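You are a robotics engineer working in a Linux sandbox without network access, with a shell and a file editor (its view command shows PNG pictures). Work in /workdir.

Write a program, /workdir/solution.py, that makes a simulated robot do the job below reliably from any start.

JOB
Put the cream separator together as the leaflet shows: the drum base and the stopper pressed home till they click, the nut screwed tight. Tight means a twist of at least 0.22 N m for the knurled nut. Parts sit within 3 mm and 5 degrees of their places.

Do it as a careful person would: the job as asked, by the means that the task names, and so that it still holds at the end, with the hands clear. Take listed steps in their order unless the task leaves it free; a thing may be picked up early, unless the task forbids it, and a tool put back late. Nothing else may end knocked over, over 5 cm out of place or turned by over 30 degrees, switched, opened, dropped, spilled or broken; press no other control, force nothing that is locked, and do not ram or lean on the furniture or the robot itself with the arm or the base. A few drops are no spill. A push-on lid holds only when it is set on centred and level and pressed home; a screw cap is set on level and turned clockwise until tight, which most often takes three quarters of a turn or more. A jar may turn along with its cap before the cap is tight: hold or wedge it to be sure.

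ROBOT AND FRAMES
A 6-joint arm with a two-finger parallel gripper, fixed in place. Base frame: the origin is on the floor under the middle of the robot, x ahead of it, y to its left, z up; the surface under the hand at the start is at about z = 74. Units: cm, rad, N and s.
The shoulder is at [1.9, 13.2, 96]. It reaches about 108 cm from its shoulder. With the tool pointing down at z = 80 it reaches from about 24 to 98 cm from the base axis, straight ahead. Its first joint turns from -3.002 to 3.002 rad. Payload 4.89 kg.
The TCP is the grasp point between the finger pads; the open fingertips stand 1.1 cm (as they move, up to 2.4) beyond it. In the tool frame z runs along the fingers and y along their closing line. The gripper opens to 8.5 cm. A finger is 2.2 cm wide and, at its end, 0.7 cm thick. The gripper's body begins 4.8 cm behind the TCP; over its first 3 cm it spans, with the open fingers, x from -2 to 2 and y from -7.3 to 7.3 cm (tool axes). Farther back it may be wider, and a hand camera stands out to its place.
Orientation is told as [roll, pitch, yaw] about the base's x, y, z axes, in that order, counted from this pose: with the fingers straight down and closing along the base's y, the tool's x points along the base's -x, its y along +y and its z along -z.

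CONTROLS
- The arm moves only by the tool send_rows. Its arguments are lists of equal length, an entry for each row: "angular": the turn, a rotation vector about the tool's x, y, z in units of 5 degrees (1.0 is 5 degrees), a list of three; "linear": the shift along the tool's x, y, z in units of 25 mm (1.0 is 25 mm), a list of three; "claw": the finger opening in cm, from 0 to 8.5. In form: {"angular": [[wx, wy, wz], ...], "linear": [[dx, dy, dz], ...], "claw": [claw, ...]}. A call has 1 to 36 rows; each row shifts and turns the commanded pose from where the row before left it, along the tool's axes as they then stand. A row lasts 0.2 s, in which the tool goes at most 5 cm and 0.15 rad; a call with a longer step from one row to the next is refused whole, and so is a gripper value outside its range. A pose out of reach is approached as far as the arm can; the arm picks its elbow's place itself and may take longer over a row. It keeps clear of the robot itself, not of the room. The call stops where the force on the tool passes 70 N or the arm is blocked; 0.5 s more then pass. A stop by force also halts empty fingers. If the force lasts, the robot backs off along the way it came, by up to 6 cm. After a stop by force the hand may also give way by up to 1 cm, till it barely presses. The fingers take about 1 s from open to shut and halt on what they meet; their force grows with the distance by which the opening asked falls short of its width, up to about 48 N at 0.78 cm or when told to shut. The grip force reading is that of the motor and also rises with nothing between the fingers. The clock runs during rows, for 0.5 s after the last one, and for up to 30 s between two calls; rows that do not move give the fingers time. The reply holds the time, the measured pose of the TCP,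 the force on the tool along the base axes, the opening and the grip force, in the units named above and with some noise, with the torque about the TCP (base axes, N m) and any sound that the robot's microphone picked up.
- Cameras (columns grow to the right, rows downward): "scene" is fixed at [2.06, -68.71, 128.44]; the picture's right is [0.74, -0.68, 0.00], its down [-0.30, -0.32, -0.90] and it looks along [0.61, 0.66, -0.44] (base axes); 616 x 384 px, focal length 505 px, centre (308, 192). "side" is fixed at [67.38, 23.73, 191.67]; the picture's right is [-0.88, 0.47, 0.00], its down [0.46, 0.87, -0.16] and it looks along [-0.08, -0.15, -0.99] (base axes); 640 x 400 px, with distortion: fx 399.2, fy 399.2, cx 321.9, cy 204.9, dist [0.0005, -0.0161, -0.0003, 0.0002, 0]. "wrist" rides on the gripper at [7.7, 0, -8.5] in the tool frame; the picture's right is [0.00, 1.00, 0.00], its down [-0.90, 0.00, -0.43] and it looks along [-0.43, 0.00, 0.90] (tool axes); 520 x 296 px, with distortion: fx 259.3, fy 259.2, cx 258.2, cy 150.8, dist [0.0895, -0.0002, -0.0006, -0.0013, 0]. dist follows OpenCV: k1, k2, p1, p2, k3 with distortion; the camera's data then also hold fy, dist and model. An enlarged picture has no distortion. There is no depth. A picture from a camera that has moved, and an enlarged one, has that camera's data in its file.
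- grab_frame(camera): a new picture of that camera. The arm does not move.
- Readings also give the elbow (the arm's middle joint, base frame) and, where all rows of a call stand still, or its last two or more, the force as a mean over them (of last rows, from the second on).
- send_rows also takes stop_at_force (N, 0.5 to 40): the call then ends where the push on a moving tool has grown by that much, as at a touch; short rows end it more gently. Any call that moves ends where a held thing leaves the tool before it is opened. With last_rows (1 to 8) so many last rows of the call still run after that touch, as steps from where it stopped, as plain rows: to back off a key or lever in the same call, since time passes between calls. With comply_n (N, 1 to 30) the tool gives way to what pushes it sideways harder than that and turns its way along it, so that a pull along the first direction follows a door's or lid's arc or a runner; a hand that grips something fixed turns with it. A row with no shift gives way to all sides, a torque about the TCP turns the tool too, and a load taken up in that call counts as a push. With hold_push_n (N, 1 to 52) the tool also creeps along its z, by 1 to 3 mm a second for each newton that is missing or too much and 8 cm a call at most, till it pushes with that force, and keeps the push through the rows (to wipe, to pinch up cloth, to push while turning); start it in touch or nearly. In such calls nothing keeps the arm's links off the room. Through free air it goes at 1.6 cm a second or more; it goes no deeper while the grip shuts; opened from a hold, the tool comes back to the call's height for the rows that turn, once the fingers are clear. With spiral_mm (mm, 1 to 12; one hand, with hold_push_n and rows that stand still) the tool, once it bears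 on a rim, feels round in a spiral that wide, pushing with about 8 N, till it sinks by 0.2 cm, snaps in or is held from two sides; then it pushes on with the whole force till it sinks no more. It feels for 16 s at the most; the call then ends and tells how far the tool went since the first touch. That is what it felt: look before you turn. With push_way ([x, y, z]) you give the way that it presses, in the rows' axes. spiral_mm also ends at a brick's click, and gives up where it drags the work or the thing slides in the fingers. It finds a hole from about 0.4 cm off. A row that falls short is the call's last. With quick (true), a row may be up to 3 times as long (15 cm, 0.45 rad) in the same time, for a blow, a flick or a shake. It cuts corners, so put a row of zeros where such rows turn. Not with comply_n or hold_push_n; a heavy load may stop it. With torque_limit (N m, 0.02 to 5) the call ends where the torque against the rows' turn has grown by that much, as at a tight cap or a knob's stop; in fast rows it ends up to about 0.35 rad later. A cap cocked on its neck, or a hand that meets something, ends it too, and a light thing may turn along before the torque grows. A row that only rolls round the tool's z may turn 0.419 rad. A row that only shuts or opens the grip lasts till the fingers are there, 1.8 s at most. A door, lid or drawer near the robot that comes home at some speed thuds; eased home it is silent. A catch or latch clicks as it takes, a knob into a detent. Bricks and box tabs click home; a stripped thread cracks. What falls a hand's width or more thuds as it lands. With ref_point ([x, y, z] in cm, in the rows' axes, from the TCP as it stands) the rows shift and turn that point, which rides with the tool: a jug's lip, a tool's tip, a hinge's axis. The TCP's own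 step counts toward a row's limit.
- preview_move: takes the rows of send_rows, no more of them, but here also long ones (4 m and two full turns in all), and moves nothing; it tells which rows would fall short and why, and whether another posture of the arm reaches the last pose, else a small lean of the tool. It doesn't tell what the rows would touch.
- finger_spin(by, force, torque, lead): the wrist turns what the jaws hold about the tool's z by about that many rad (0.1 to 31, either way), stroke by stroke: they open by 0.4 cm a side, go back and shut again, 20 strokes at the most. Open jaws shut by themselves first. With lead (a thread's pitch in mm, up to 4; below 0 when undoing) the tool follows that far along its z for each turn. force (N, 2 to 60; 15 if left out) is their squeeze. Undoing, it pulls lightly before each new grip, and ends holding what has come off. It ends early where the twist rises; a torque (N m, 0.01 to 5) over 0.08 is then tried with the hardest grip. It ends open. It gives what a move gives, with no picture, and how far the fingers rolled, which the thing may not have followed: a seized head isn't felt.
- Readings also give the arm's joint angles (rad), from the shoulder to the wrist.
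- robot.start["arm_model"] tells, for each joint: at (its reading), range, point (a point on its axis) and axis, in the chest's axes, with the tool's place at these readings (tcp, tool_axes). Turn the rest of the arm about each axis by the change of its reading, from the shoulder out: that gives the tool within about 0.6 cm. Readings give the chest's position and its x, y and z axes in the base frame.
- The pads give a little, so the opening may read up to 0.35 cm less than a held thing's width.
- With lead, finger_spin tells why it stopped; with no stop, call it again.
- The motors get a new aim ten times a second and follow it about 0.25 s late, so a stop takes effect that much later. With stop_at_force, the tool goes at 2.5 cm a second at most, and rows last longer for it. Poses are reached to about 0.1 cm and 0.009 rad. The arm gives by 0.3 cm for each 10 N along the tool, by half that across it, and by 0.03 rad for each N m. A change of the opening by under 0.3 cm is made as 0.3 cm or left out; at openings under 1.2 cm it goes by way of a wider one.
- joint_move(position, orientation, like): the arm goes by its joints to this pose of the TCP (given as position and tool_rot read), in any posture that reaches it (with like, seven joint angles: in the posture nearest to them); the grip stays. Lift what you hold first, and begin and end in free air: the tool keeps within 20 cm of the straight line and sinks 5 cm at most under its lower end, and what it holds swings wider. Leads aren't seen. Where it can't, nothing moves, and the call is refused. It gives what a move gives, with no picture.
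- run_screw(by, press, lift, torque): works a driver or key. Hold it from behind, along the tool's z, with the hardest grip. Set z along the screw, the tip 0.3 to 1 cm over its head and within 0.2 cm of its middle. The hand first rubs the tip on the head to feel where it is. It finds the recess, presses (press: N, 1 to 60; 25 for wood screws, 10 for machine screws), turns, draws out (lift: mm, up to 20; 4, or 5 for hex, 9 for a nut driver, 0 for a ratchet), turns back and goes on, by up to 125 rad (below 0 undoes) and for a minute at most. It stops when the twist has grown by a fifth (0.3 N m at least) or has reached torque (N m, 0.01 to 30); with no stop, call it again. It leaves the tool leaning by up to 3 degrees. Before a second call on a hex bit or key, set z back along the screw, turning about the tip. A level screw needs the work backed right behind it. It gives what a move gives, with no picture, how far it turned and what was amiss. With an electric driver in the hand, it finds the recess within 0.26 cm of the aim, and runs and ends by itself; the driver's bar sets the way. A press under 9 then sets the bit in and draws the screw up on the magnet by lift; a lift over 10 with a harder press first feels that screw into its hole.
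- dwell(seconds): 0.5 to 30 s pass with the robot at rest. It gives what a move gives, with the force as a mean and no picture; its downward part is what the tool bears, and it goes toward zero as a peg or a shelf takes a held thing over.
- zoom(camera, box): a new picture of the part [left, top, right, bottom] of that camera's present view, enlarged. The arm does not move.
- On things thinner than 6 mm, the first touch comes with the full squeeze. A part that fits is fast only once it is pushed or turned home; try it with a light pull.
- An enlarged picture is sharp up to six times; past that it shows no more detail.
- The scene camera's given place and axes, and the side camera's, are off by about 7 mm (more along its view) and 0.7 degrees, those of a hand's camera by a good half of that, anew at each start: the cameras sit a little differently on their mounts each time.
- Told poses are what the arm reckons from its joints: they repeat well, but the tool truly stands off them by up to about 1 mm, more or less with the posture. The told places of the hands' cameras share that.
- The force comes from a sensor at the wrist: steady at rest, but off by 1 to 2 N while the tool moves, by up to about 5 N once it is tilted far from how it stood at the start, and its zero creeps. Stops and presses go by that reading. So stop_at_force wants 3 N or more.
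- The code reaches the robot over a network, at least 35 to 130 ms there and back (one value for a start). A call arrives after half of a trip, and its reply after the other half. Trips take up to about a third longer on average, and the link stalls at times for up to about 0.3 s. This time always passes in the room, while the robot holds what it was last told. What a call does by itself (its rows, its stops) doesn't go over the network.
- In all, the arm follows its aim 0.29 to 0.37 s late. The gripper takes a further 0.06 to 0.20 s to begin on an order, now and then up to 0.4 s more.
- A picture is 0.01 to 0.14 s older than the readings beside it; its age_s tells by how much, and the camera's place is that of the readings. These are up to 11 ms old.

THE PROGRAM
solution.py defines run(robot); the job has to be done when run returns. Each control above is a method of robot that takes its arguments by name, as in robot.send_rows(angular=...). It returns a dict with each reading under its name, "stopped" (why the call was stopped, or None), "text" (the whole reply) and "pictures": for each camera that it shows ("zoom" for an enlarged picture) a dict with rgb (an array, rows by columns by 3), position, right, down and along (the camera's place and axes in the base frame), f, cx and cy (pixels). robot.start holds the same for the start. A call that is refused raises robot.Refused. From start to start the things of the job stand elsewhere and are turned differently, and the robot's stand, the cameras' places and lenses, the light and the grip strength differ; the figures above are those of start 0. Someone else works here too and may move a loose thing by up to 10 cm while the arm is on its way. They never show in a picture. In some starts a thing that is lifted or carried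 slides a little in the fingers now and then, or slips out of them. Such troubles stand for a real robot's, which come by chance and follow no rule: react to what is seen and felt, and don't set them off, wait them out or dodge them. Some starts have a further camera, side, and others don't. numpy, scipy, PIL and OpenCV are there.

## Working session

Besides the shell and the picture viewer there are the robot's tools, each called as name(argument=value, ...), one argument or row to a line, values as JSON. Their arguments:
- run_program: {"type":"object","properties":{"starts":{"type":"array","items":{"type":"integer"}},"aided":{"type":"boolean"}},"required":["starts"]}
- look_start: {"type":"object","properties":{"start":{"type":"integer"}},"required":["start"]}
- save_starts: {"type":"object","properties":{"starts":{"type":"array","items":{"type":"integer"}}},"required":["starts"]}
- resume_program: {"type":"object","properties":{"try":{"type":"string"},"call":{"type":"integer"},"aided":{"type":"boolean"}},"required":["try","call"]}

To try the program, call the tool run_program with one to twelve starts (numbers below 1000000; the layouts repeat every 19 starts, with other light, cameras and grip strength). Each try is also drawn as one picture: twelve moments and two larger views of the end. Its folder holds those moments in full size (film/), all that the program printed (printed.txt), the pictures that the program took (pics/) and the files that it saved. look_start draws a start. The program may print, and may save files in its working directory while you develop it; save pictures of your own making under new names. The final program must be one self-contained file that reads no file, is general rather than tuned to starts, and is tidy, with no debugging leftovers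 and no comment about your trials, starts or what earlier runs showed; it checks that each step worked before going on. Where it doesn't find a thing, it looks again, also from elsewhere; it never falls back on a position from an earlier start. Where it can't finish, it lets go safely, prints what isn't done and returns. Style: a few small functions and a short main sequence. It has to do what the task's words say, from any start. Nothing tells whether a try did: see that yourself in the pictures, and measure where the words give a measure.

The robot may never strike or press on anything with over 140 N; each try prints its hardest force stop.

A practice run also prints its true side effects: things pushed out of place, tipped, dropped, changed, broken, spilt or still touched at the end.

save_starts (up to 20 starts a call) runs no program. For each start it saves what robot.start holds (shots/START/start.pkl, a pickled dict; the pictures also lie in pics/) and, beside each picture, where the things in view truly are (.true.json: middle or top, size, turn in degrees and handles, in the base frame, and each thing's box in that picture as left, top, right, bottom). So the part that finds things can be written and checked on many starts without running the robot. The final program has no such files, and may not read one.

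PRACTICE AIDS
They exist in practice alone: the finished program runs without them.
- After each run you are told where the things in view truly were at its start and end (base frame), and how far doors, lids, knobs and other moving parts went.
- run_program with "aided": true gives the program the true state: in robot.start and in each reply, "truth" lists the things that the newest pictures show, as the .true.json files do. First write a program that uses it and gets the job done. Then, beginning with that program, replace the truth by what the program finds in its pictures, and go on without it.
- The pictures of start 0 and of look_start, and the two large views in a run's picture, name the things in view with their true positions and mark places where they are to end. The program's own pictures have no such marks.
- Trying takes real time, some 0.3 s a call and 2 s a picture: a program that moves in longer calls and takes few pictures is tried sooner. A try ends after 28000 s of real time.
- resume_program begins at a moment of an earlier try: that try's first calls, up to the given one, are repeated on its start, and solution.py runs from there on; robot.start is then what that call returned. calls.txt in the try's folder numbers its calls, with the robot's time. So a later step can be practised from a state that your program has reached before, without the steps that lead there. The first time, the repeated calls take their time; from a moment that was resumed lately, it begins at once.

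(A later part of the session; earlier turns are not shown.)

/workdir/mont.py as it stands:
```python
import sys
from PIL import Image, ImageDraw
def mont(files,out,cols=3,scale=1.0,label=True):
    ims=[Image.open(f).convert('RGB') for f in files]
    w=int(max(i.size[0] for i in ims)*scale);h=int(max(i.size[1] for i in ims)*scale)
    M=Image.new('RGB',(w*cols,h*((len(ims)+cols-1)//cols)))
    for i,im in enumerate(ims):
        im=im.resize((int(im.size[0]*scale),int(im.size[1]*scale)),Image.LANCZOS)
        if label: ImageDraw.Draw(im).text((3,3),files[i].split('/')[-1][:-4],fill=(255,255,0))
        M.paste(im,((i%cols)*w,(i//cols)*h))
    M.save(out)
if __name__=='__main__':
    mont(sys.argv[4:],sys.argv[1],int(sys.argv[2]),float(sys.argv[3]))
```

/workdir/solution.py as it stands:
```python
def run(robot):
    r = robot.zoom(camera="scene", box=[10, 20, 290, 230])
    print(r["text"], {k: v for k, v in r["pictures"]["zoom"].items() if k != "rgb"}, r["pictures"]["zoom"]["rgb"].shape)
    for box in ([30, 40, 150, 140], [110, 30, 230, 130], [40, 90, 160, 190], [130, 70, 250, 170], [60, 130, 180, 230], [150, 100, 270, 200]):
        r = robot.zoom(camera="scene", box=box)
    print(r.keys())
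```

View /workdir/pics/a.png

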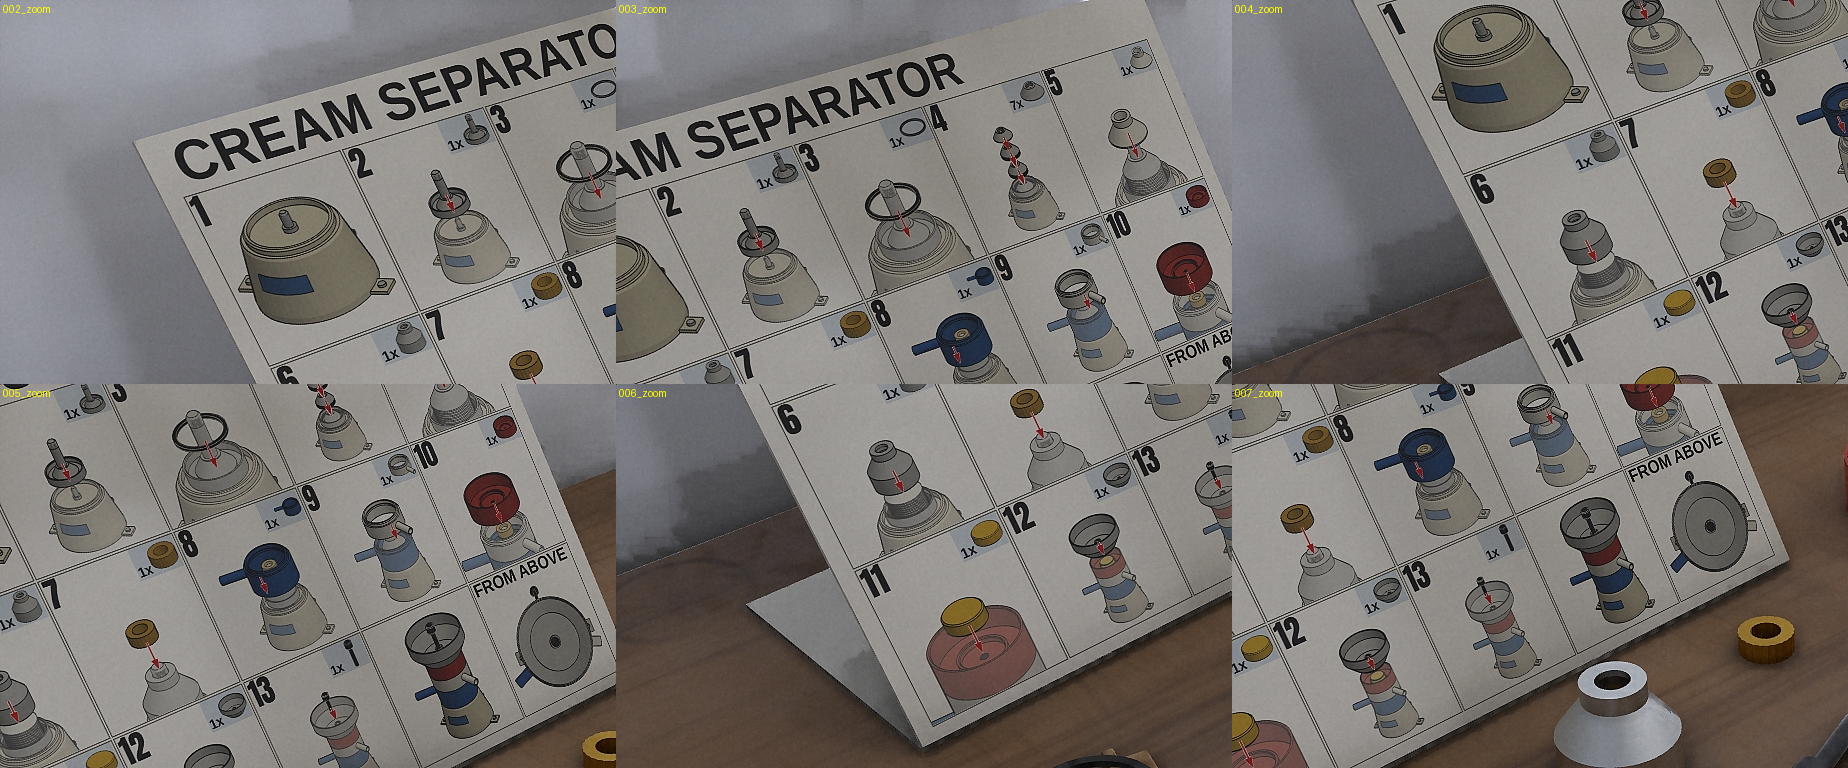

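```bash
cd /workdir; mkdir -p dev; cat > dev/x0.py <<'E'
import numpy as np, cv2, pickle
from scipy.spatial.transform import Rotation as Rot
R0 = np.diag([-1.0, 1.0, -1.0])
def tool(yaw=0., pitch=0., roll=0.):
    return Rot.from_euler("xyz", [roll, pitch, yaw]).as_matrix() @ R0
class Arm:
    def __init__(s, robot):
        s.robot = robot; s.take(robot.start); s.claw = min(8.5, robot.start["width"])
    def take(s, r):
        if "position" in r:
            s.r = r; s.p = np.array(r["position"], float)
            a = r["tool_rot"]; s.R = tool(a[2], a[1], a[0])
        return r
    def rows(s, p, R, step=4.5, astep=0.14, n=None):
        d = np.asarray(p, float) - s.p
        w = Rot.from_matrix(s.R.T @ R).as_rotvec()
        n = n or int(max(1, np.ceil(np.linalg.norm(d) / step), np.ceil(np.linalg.norm(w) / astep)))
        lin, ang, Rk = [], [], s.R
        for k in range(n):
            lin.append((Rk.T @ d / n / 2.5).tolist()); ang.append((w / n / np.radians(5)).tolist())
            Rk = Rk @ Rot.from_rotvec(w / n).as_matrix()
        return lin, ang
    def move(s, p, R=None, claw=None, step=4.5, astep=0.14, still=0, **kw):
        R = s.R if R is None else R
        if claw is not None: s.claw = claw
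        lin, ang = s.rows(p, R, step, astep)
        lin += [[0,0,0]]*still; ang += [[0,0,0]]*still
        for i in range(0, len(lin), 36):
            r = s.take(s.robot.send_rows(angular=ang[i:i+36], linear=lin[i:i+36], claw=[s.claw]*len(lin[i:i+36]), **kw))
            if r["stopped"]: break
        return r
    def grip(s, claw):
        s.claw = claw
        return s.take(s.robot.send_rows(angular=[[0,0,0]], linear=[[0,0,0]], claw=[claw]))
    def aim(s, target, dist, yaw=0., tilt=0.):
        """camera looks at target from dist; tilt = angle of view from vertical"""
        R = tool(yaw, np.radians(25.5) - tilt)
        along = R @ np.array([-0.43, 0, 0.9026])
        p = np.asarray(target, float) - along * dist - R @ np.array([7.7, 0, -8.5])
        return s.move(p, R)
    def zoom_at(s, P, size, cam="wrist", pic=None):
        pic = pic or s.pic
        d = np.asarray(P, float) - pic["position"]; z = d @ pic["along"]
        u = pic["cx"] + pic["f"] * (d @ pic["right"]) / z; v = pic["cy"] + pic["f"] * (d @ pic["down"]) / z
        H, W = pic["rgb"].shape[:2]
        h = size * pic["f"] / z / 2; w = h * W / H
        box = [int(max(0,u - w)), int(max(0,v - h)), int(min(W,u + w)), int(min(H,v + h))]
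        return s.robot.zoom(camera=cam, box=box)["pictures"]["zoom"]
    def grab(s, cam="wrist"):
        r = s.robot.grab_frame(camera=cam); s.pic = r["pictures"][cam]; return s.pic
def show(tag, r):
    print(tag, "|", r["text"].replace("\n", "; "), "| stopped:", r["stopped"], list(r.get("pictures", {})))
E
cat > dev/e1.py <<'E'
def run(robot):
    a = Arm(robot)
    show("mv", a.move([50, 22, 108], tool(0)))
    show("mv", a.move([50, 22, 108], tool(0)))
    show("aim", a.aim([83, 22, 88], 36, 0, np.radians(60)))
    pic = a.grab()
    for y in (40, 105, 170):
        for x in (130, 230, 330):
            robot.zoom(camera="wrist", box=[x-20, y-5, x+110, y+69])
E
cat dev/x0.py dev/e1.py > solution.py
```

```text
(no output)
```

run_program(
  starts=[0],
)

```text
start 0: the program ran to its end; ended at 5 s after 13 calls; force stops 0; side effects: none; picture: runs/003_start0/film.png
truly, at the start (base frame, cm): sealing ring middle [59.7, 40.6, 75.9], turned -94.0 degrees; cone disc middle [40.4, 47.1, 77.1], turned -91.0 degrees; cone disc middle [40.2, 38.6, 77.1], turned -91.0 degrees; cone disc middle [40.0, 30.1, 77.1], turned -91.0 degrees; cone disc middle [39.9, 21.6, 77.1], turned -91.0 degrees; cone disc middle [48.9, 46.9, 77.1], turned -91.0 degrees; cone disc middle [48.7, 38.4, 77.1], turned -91.0 degrees; cone disc middle [48.5, 29.9, 77.1], turned -91.0 degrees; top disc middle [48.4, 21.4, 77.5], turned -91.0 degrees; drum hood middle [69.4, 23.4, 77.0], turned -169.0 degrees; skim milk spout middle [43.9, -10.1, 76.9], turned 91.0 degrees; cream spout middle [49.0, -28.0, 76.1], turned 180.0 degrees; float chamber middle [68.1, -1.3, 75.9], turned -83.0 degrees; yellow float middle [67.5, 15.0, 74.8], turned 91.0 degrees; milk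 bowl middle [76.3, -30.3, 77.5], turned -106.0 degrees; drum base middle [58.7, 15.6, 77.9], turned 100.0 degrees
truly, at the end (base frame, cm): sealing ring middle [59.7, 40.6, 75.9], turned -94.0 degrees; cone disc middle [40.4, 47.1, 77.1], turned -91.0 degrees; cone disc middle [40.2, 38.6, 77.1], turned -91.0 degrees; cone disc middle [40.0, 30.1, 77.1], turned -91.0 degrees; cone disc middle [39.9, 21.6, 77.1], turned -91.0 degrees; cone disc middle [48.9, 46.9, 77.1], turned -91.0 degrees; cone disc middle [48.7, 38.4, 77.1], turned -91.0 degrees; cone disc middle [48.5, 29.9, 77.1], turned -91.0 degrees; top disc middle [48.4, 21.4, 77.5], turned -91.0 degrees; drum hood middle [69.4, 23.4, 77.0], turned -169.0 degrees; skim milk spout middle [43.9, -10.1, 76.9], turned 91.0 degrees; cream spout middle [49.0, -28.0, 76.1], turned 180.0 degrees; float chamber middle [68.1, -1.3, 75.9], turned -83.0 degrees; yellow float middle [67.5, 15.0, 74.8], turned 91.0 degrees; milk bowl middle [76.3, -30.3, 77.5], turned -106.0 degrees; drum base middle [58.7, 15.6, 77.9], turned 100.0 degrees
mv | t: 1.3; position: [50.03, 22.0, 108.03]; tool_rot: [0.002, 0.0, 0.0]; force: [-0.2, -0.1, -0.3]; wrist_torque: [-0.01, -0.05, 0.01]; width: 8.52; grip_force: 0.0; joint angles: [0.187, -0.031, 0.0, 1.763, 1.731, 1.569, 0.187]; elbow: [4.49, 0.4, 138.51]; joints allow a turn about the tool's z of: [2.793, -3.142]; chest position: [-0.02, 0.0, 95.99]; chest axes: [[1.0, -0.0001, 0.0], [0.0001, 1.0, 0.0], [0.0, 0.0, 1.0]] | stopped: None []
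mv | t: 2.3; position: [49.99, 22.01, 108.03]; tool_rot: [0.002, -0.002, 0.0]; force: [-0.3, -0.1, -0.1]; wrist_torque: [0.0, -0.04, 0.0]; width: 8.52; grip_force: 0.2; joint angles: [0.187, -0.033, 0.0, 1.765, 1.735, 1.569, 0.188]; elbow: [4.49, 0.4, 138.51]; joints allow a turn about the tool's z of: [2.793, -3.142]; chest position: [-0.02, 0.0, 95.99]; chest axes: [[1.0, 0.0, 0.0], [0.0, 1.0, 0.0], [0.0, 0.0, 1.0]] | stopped: None []
aim | t: 4.0; position: [62.89, 22.0, 103.37]; tool_rot: [-0.005, -0.6, 0.0]; force: [0.3, 0.0, 0.2]; wrist_torque: [0.02, 0.04, 0.02]; width: 8.52; grip_force: 0.1; joint angles: [0.192, 0.115, 0.0, 2.004, 2.709, 1.684, 0.159]; elbow: [10.69, 1.6, 138.18]; joints allow a turn about the tool's z of: [2.793, -3.142]; chest position: [-0.02, 0.0, 95.99]; chest axes: [[1.0, 0.0, 0.0], [0.0, 1.0, 0.0], [0.0, 0.0, 1.0]] | stopped: None []
```

```bash
cd /workdir; ls runs/003_start0/pics; python3 mont.py pics/a.png 3 1.2 runs/003_start0/pics/0*_zoom.png
```

```text
000_scene.json
000_scene.png
000_side.json
000_side.png
000_wrist.json
000_wrist.png
004_wrist.json
004_wrist.png
005_zoom.json
005_zoom.png
006_zoom.json
006_zoom.png
007_zoom.json
007_zoom.png
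008_zoom.json
008_zoom.png
009_zoom.json
009_zoom.png
010_zoom.json
010_zoom.png
011_zoom.json
011_zoom.png
012_zoom.json
012_zoom.png
013_zoom.json
013_zoom.png
```

View /workdir/pics/a.png

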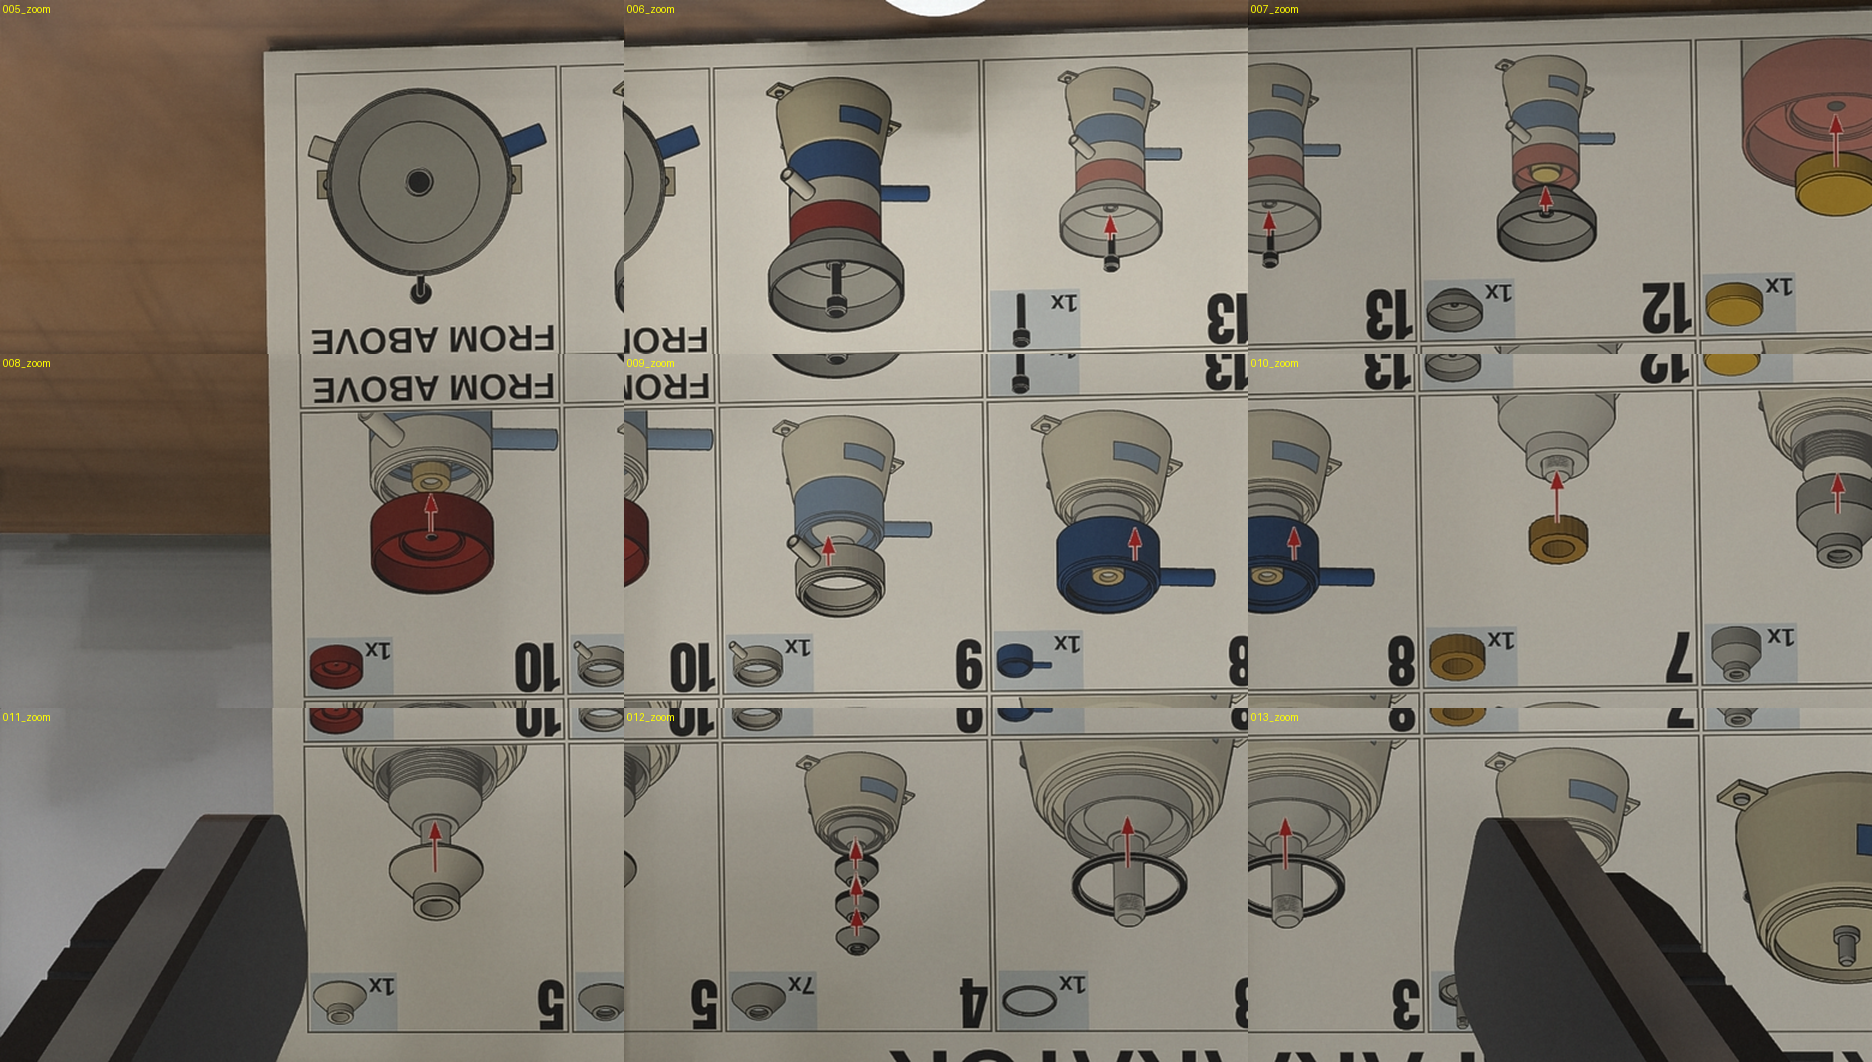

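```bash
cd /workdir; cat > dev/u.py <<'E'
import json, numpy as np, cv2
from PIL import Image
def load(path):
    path=path[:-4] if path.endswith('.png') else path
    c=json.load(open(path+'.json')); c={k:(np.array(v,float) if isinstance(v,list) else v) for k,v in c.items()}
    c['rgb']=np.array(Image.open(path+'.png').convert('RGB')); return c
def ray(c,u,v):
    if 'dist' in c:
        K=np.array([[c['f'],0,c['cx']],[0,c.get('fy',c['f']),c['cy']],[0,0,1]])
        x,y=cv2.undistortPoints(np.array([[[u,v]]],float),K,c['dist'])[0,0]
    else: x,y=(u-c['cx'])/c['f'],(v-c['cy'])/c['f']
    return c['right']*x+c['down']*y+c['along']
def onz(c,u,v,z):
    d=ray(c,u,v); return c['position']+d*(z-c['position'][2])/d[2]
E
python3 - <<'E'
import sys; sys.path.insert(0,'dev')
from u import *
c=load('shots/0/pics/000_side.png')
for n,u,v,z in [('housing',334,193,84),('nut',381,186,75),('stopper',359,353,75),('block',389,343,76),('base',335,235,77)]:
    print(n,onz(c,u,v,z).round(1))
c=load('shots/0/pics/000_wrist.png')
for n,u,v,z in [('housing',133,172,84),('nut',165,75,75)]:
    print(n,onz(c,u,v,z).round(1))
E
```

```text
housing [54.4  6.5 84. ]
nut [39.9  9.8 75. ]
stopper [68.8 48.4 75. ]
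block [60.1 49.8 76. ]
base [59.2 16.3 77. ]
housing [52.5  6.4 84. ]
nut [40.1 10.1 75. ]
```

```bash
cd /workdir; cat > dev/e2.py <<'E'
def run(robot):
    a = Arm(robot)
    T = [("housing",[53.5,6.4,82],16),("base",[58.7,15.6,78],10),("disc",[48.5,29.9,77],8),("top",[48.4,21.4,77.5],8),("ring",[59.7,43.6,76],13),
         ("hood",[69.4,23.4,77],9),("nut",[40,10,75],5),("stopper",[68.8,48.4,75],10),("skim",[43.9,-10.1,77],16),("cream",[49,-28,76],16),("chamber",[68.1,-1.3,76],13),("float",[67.5,15,75],6),("bowl",[76.3,-30.3,77.5],18)]
    for n,P,s in T:
        a.aim(P, 36, 0, np.radians(8)); a.grab(); a.zoom_at(P, s)
        a.aim(P, 38, 0, np.radians(45)); a.grab(); a.zoom_at(P, s)
        print(n, a.p)
E
cat dev/x0.py dev/e2.py > solution.py
```

```text
(no output)
```

run_program(
  starts=[0],
)

```text
start 0: the program ran to its end; ended at 64 s after 78 calls; force stops 0; side effects: none; picture: runs/004_start0/film.png
truly, at the start (base frame, cm): sealing ring middle [59.7, 40.6, 75.9], turned -94.0 degrees; cone disc middle [40.4, 47.1, 77.1], turned -91.0 degrees; cone disc middle [40.2, 38.6, 77.1], turned -91.0 degrees; cone disc middle [40.0, 30.1, 77.1], turned -91.0 degrees; cone disc middle [39.9, 21.6, 77.1], turned -91.0 degrees; cone disc middle [48.9, 46.9, 77.1], turned -91.0 degrees; cone disc middle [48.7, 38.4, 77.1], turned -91.0 degrees; cone disc middle [48.5, 29.9, 77.1], turned -91.0 degrees; top disc middle [48.4, 21.4, 77.5], turned -91.0 degrees; drum hood middle [69.4, 23.4, 77.0], turned -169.0 degrees; skim milk spout middle [43.9, -10.1, 76.9], turned 91.0 degrees; cream spout middle [49.0, -28.0, 76.1], turned 180.0 degrees; float chamber middle [68.1, -1.3, 75.9], turned -83.0 degrees; yellow float middle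 [67.5, 15.0, 74.8], turned 91.0 degrees; milk bowl middle [76.3, -30.3, 77.5], turned -106.0 degrees; drum base middle [58.7, 15.6, 77.9], turned 100.0 degrees
truly, at the end (base frame, cm): sealing ring middle [59.7, 40.6, 75.9], turned -94.0 degrees; cone disc middle [40.4, 47.1, 77.1], turned -91.0 degrees; cone disc middle [40.2, 38.6, 77.1], turned -91.0 degrees; cone disc middle [40.0, 30.1, 77.1], turned -91.0 degrees; cone disc middle [39.9, 21.6, 77.1], turned -91.0 degrees; cone disc middle [48.9, 46.9, 77.1], turned -91.0 degrees; cone disc middle [48.7, 38.4, 77.1], turned -91.0 degrees; cone disc middle [48.5, 29.9, 77.1], turned -91.0 degrees; top disc middle [48.4, 21.4, 77.5], turned -91.0 degrees; drum hood middle [69.4, 23.4, 77.0], turned -169.0 degrees; skim milk spout middle [43.9, -10.1, 76.9], turned 91.0 degrees; cream spout middle [49.0, -28.0, 76.1], turned 180.0 degrees; float chamber middle [68.1, -1.3, 75.9], turned -83.0 degrees; yellow float middle [67.5, 15.0, 74.8], turned 91.0 degrees; milk bowl middle [76.3, -30.3, 77.5], turned -106.0 degrees; drum base middle [58.7, 15.6, 77.9], turned 100.0 degrees
housing [ 36.74   6.38 103.44]
base [42.01 15.63 99.46]
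disc [31.75 29.9  98.59]
top [31.73 21.3  98.93]
ring [43.01 43.53 97.55]
hood [52.57 23.35 98.38]
nut [25.36  9.92 97.02]
stopper [52.09 48.33 96.42]
skim [ 27.56 -10.15  98.55]
cream [ 32.24 -28.04  97.43]
chamber [51.26 -1.24 97.44]
float [50.73 15.02 96.41]
bowl [ 59.56 -30.26  98.94]
```

```bash
cd /workdir; F=(runs/004_start0/pics/0*_zoom.png); python3 mont.py pics/a.png 4 0.95 ${F[@]:0:16};  python3 mont.py pics/b.png 4 0.95 ${F[@]:16:10}
```

```text
(no output)
```

View /workdir/pics/a.png

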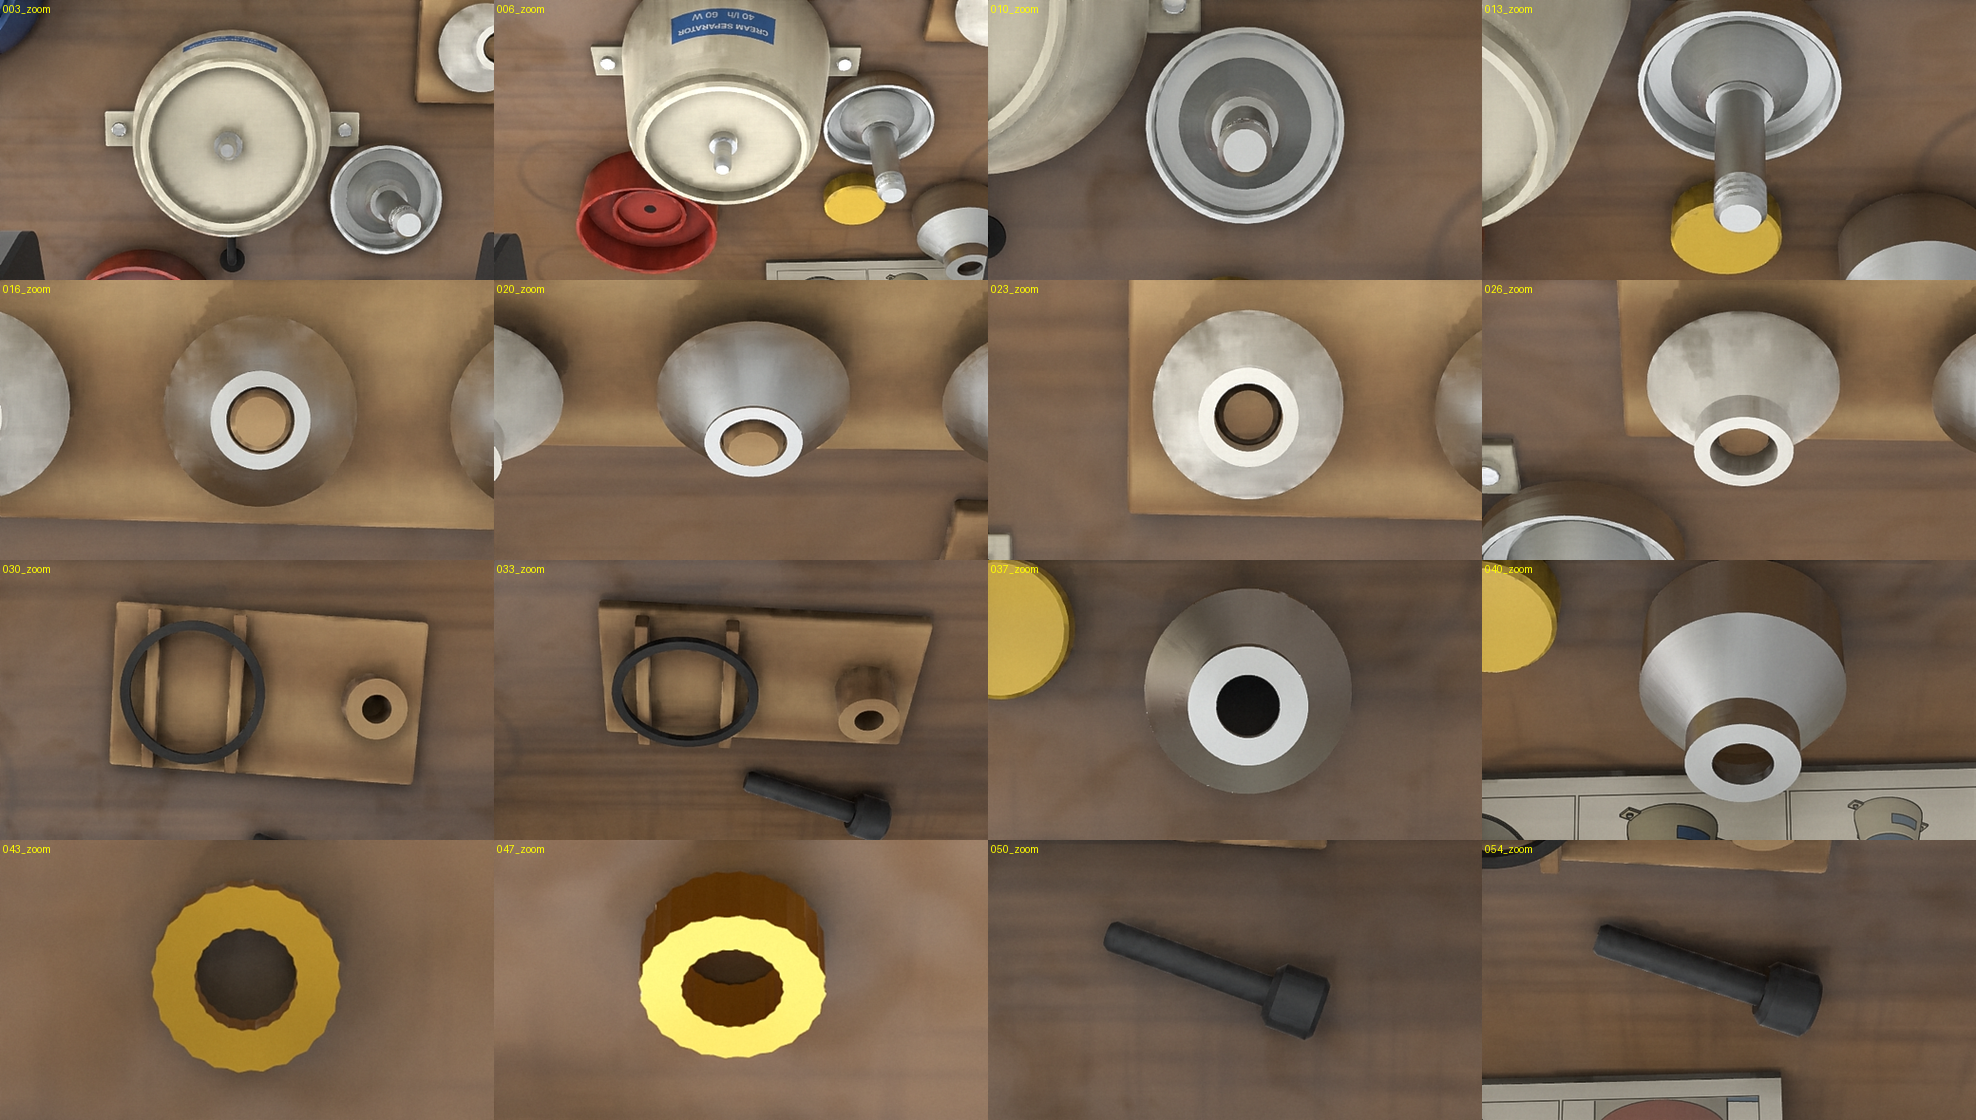

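View /workdir/pics/b.png

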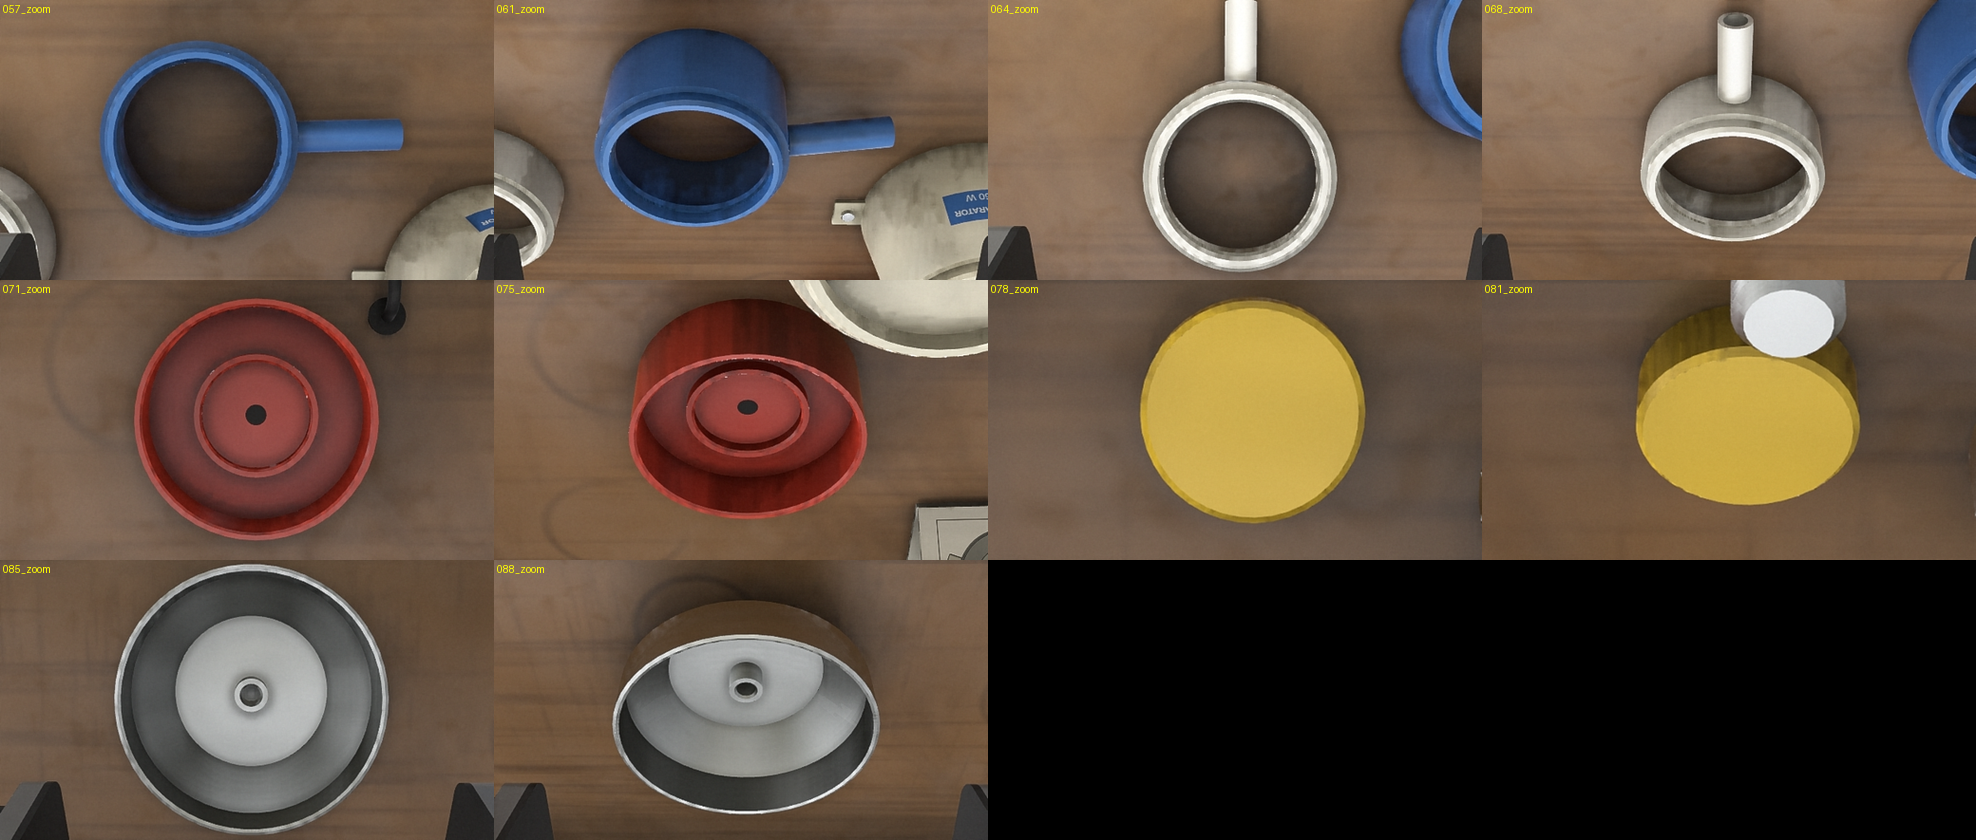

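```bash
cd /workdir; cat > dev/e3.py <<'E'
def zoom_to(a, P, size):
    R = a.R; c = a.p + R @ np.array([7.7, 0, -8.5])
    pic = dict(a.robot.start["pictures"]["wrist"]); pic.update(position=c, right=R@[0,1,0], down=R@[-0.9026,0,-0.43], along=R@[-0.43,0,0.9026])
    return a.zoom_at(P, size, pic=pic)
def run(robot):
    a = Arm(robot); log = []
    T = [("housing",[53.0,6.4,84],13),("base",[58.7,15.6,78],10),("disc",[48.5,29.9,77],7),("top",[48.4,21.4,77.5],7),("ring",[59.7,40.6,76],9),("block",[60.1,49.3,76],6),
         ("hood",[69.4,23.4,77],9),("nut",[40,10,75],5),("stopper",[68.8,48.4,75],10),("skim",[43.9,-13.1,77],14),("cream",[51.3,-28,76],13),("chamber",[68.1,-1.3,76],13),("float",[67.5,15,75],6),("bowl",[76.3,-30.3,77.5],18)]
    V = [(-1.5,45),(0,5),(0,55),(1.5,45),(2.6,25.5)]
    for i,(n,P,s) in enumerate(T):
        for yaw,tilt in (V if i%2==0 else V[::-1]):
            a.aim(P, 42 if tilt>50 else 36, yaw, np.radians(tilt)); r=a.move(a.p, a.R)
            log.append((n, zoom_to(a, P, s), r))
    print(robot.zoom(camera="wrist", box=[0,0,520,296])["text"])
    for w in (8.5,7,5.5,4,2.5,1.2,0):
        r=a.grip(w); a.move(a.p,a.R); print(w, a.r["width"], a.r["t"], a.r["position"]); log.append(("fing", robot.zoom(camera="wrist", box=[130,148,390,296])["pictures"]["zoom"], a.r))
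    pickle.dump(log, open("log.pkl","wb"))
E
cat dev/x0.py dev/e3.py > solution.py
```

```text
(no output)
```

run_program(
  starts=[0],
)

```text
start 0: the program ran to its end; ended at 270 s after 232 calls; force stops 0; side effects: none; picture: runs/005_start0/film.png
truly, at the start (base frame, cm): sealing ring middle [59.7, 40.6, 75.9], turned -94.0 degrees; cone disc middle [40.4, 47.1, 77.1], turned -91.0 degrees; cone disc middle [40.2, 38.6, 77.1], turned -91.0 degrees; cone disc middle [40.0, 30.1, 77.1], turned -91.0 degrees; cone disc middle [39.9, 21.6, 77.1], turned -91.0 degrees; cone disc middle [48.9, 46.9, 77.1], turned -91.0 degrees; cone disc middle [48.7, 38.4, 77.1], turned -91.0 degrees; cone disc middle [48.5, 29.9, 77.1], turned -91.0 degrees; top disc middle [48.4, 21.4, 77.5], turned -91.0 degrees; drum hood middle [69.4, 23.4, 77.0], turned -169.0 degrees; skim milk spout middle [43.9, -10.1, 76.9], turned 91.0 degrees; cream spout middle [49.0, -28.0, 76.1], turned 180.0 degrees; float chamber middle [68.1, -1.3, 75.9], turned -83.0 degrees; yellow float middle [67.5, 15.0, 74.8], turned 91.0 degrees; milk bowl middle [76.3, -30.3, 77.5], turned -106.0 degrees; drum base middle [58.7, 15.6, 77.9], turned 100.0 degrees
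truly, at the end (base frame, cm): sealing ring middle [59.7, 40.6, 75.9], turned -94.0 degrees; cone disc middle [40.4, 47.1, 77.1], turned -91.0 degrees; cone disc middle [40.2, 38.6, 77.1], turned -91.0 degrees; cone disc middle [40.0, 30.1, 77.1], turned -91.0 degrees; cone disc middle [39.9, 21.6, 77.1], turned -91.0 degrees; cone disc middle [48.9, 46.9, 77.1], turned -91.0 degrees; cone disc middle [48.7, 38.4, 77.1], turned -91.0 degrees; cone disc middle [48.5, 29.9, 77.1], turned -91.0 degrees; top disc middle [48.4, 21.4, 77.5], turned -91.0 degrees; drum hood middle [69.4, 23.4, 77.0], turned -169.0 degrees; skim milk spout middle [43.9, -10.1, 76.9], turned 91.0 degrees; cream spout middle [49.0, -28.0, 76.1], turned 180.0 degrees; float chamber middle [68.1, -1.3, 75.9], turned -83.0 degrees; yellow float middle [67.5, 15.0, 74.8], turned 91.0 degrees; milk bowl middle [76.3, -30.3, 77.5], turned -106.0 degrees; drum base middle [58.7, 15.6, 77.9], turned 100.0 degrees
1.03 times; it has an f, cx and cy of its own
8.5 8.52 256.3 [75.18, -15.02, 97.52]
7 7.03 258.7 [75.18, -15.02, 97.52]
5.5 5.52 261.0 [75.18, -15.02, 97.53]
4 4.04 263.4 [75.18, -15.02, 97.53]
2.5 2.52 265.9 [75.18, -15.02, 97.53]
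1.2 1.24 268.2 [75.18, -15.02, 97.53]
0 0.0 270.4 [75.18, -15.02, 97.53]
```

```bash
cd /workdir; ls runs/005_start0; F=(runs/005_start0/pics/0*_zoom.png runs/005_start0/pics/[12]*_zoom.png); python3 mont.py pics/a.png 4 0.9 ${F[@]:70:8}; python3 - <<'E'
import pickle, numpy as np
from scipy.spatial.transform import Rotation as Rot
L=pickle.load(open('runs/005_start0/log.pkl','rb'))
R0=np.diag([-1.,1,-1])
for n,p,r in L[:12]:
    R=Rot.from_euler('xyz',r['tool_rot']).as_matrix()@R0
    C=np.array([p['right'],p['down'],p['along']]).T
    print(n,(R.T@(p['position']-np.array(r['position']))).round(3), (R.T@C).T.round(4).tolist(), r['tool_rot'], p['f'], p['cx'],p['cy'],p['rgb'].shape)
print({k:v for k,v in L[0][2].items() if k!='text'})
E
```

```text
calls.txt
film
film.png
log.pkl
pics
printed.txt
solution.py
housing [ 7.663 -0.036 -8.481] [[0.0005, 1.0, -0.0005], [-0.9031, 0.0002, -0.4294], [-0.4294, 0.0005, 0.9031]] [-0.002, -0.339, -1.499] 825.8 260.3 148.4 (295, 520, 3)
housing [ 7.747 -0.02  -8.474] [[0.0005, 1.0, -0.0015], [-0.9022, -0.0002, -0.4313], [-0.4313, 0.0016, 0.9022]] [0.001, 0.353, -0.002] 825.2 260.3 151.6 (295, 520, 3)
housing [ 7.694e+00  8.000e-03 -8.514e+00] [[-0.001, 1.0, -0.0007], [-0.9024, -0.0013, -0.4311], [-0.4311, 0.0002, 0.9024]] [-0.004, -0.515, 0.002] 958.3 262.2 150.5 (295, 520, 3)
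housing [ 7.702  0.033 -8.516] [[0.0002, 1.0, 0.0001], [-0.9023, 0.0002, -0.431], [-0.431, -0.0, 0.9024]] [0.002, -0.339, 1.501] 816.8 266.3 146.8 (295, 520, 3)
housing [ 7.67  -0.009 -8.485] [[-0.0001, 1.0, -0.0005], [-0.903, -0.0003, -0.4296], [-0.4297, 0.0005, 0.9031]] [-0.004, -0.002, 2.599] 816.8 260.3 150.0 (295, 520, 3)
base [ 7.67   0.041 -8.515] [[0.0001, 0.9999, 0.0011], [-0.9028, 0.0007, -0.43], [-0.43, -0.0009, 0.9028]] [0.002, -0.002, 2.599] 1064.3 262.5 150.8 (295, 520, 3)
base [ 7.656  0.036 -8.511] [[-0.0005, 1.0001, 0.0005], [-0.9022, -0.0003, -0.431], [-0.431, -0.0007, 0.9024]] [-0.005, -0.34, 1.506] 1065.4 260.4 146.8 (295, 520, 3)
base [ 7.685e+00  3.000e-03 -8.484e+00] [[-0.0002, 1.0, -0.0002], [-0.9025, -0.0004, -0.4307], [-0.4307, 0.0001, 0.9025]] [0.002, -0.513, -0.005] 1236.7 263.0 151.3 (295, 520, 3)
base [ 7.701 -0.011 -8.519] [[-0.0004, 1.0, 0.0003], [-0.903, -0.0002, -0.4297], [-0.4296, -0.0004, 0.9031]] [-0.001, 0.354, -0.003] 1064.3 262.5 150.8 (295, 520, 3)
base [ 7.659  0.01  -8.522] [[0.0001, 1.0, 0.0001], [-0.9029, 0.0001, -0.43], [-0.4299, 0.0, 0.9029]] [-0.005, -0.342, -1.497] 1064.3 258.5 150.8 (295, 520, 3)
disc [ 7.646 -0.011 -8.486] [[0.001, 1.0, -0.0003], [-0.9034, 0.0008, -0.4289], [-0.4289, 0.0007, 0.9034]] [-0.005, -0.343, -1.498] 1503.3 261.0 154.9 (295, 520, 3)
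disc [ 7.714 -0.016 -8.502] [[0.0001, 1.0, -0.0001], [-0.9029, 0.0, -0.43], [-0.43, 0.0002, 0.9029]] [0.004, 0.352, 0.0] 1534.5 266.7 158.1 (295, 520, 3)
{'stopped': None, 't': 3.9, 'position': [51.91, 21.71, 104.03], 'tool_rot': [-0.002, -0.339, -1.499], 'force': [-1.1, -0.7, 0.5], 'mean force': [-0.77, -0.63, 0.24], 'wrist_torque': [0.13, -0.15, 0.07], 'width': 8.52, 'grip_force': 0.0, 'joint angles': [0.33, 0.115, 0.0, 1.726, 1.749, 1.897, 1.845], 'elbow': [10.41, 2.19, 138.21], "joints allow a turn about the tool's z of": [1.222, -4.887], 'chest position': [-0.02, 0.0, 95.99], 'chest axes': [[1.0, 0.0, 0.0], [0.0, 1.0, 0.0], [0.0, 0.0, 1.0]], 'pictures': {}}
```

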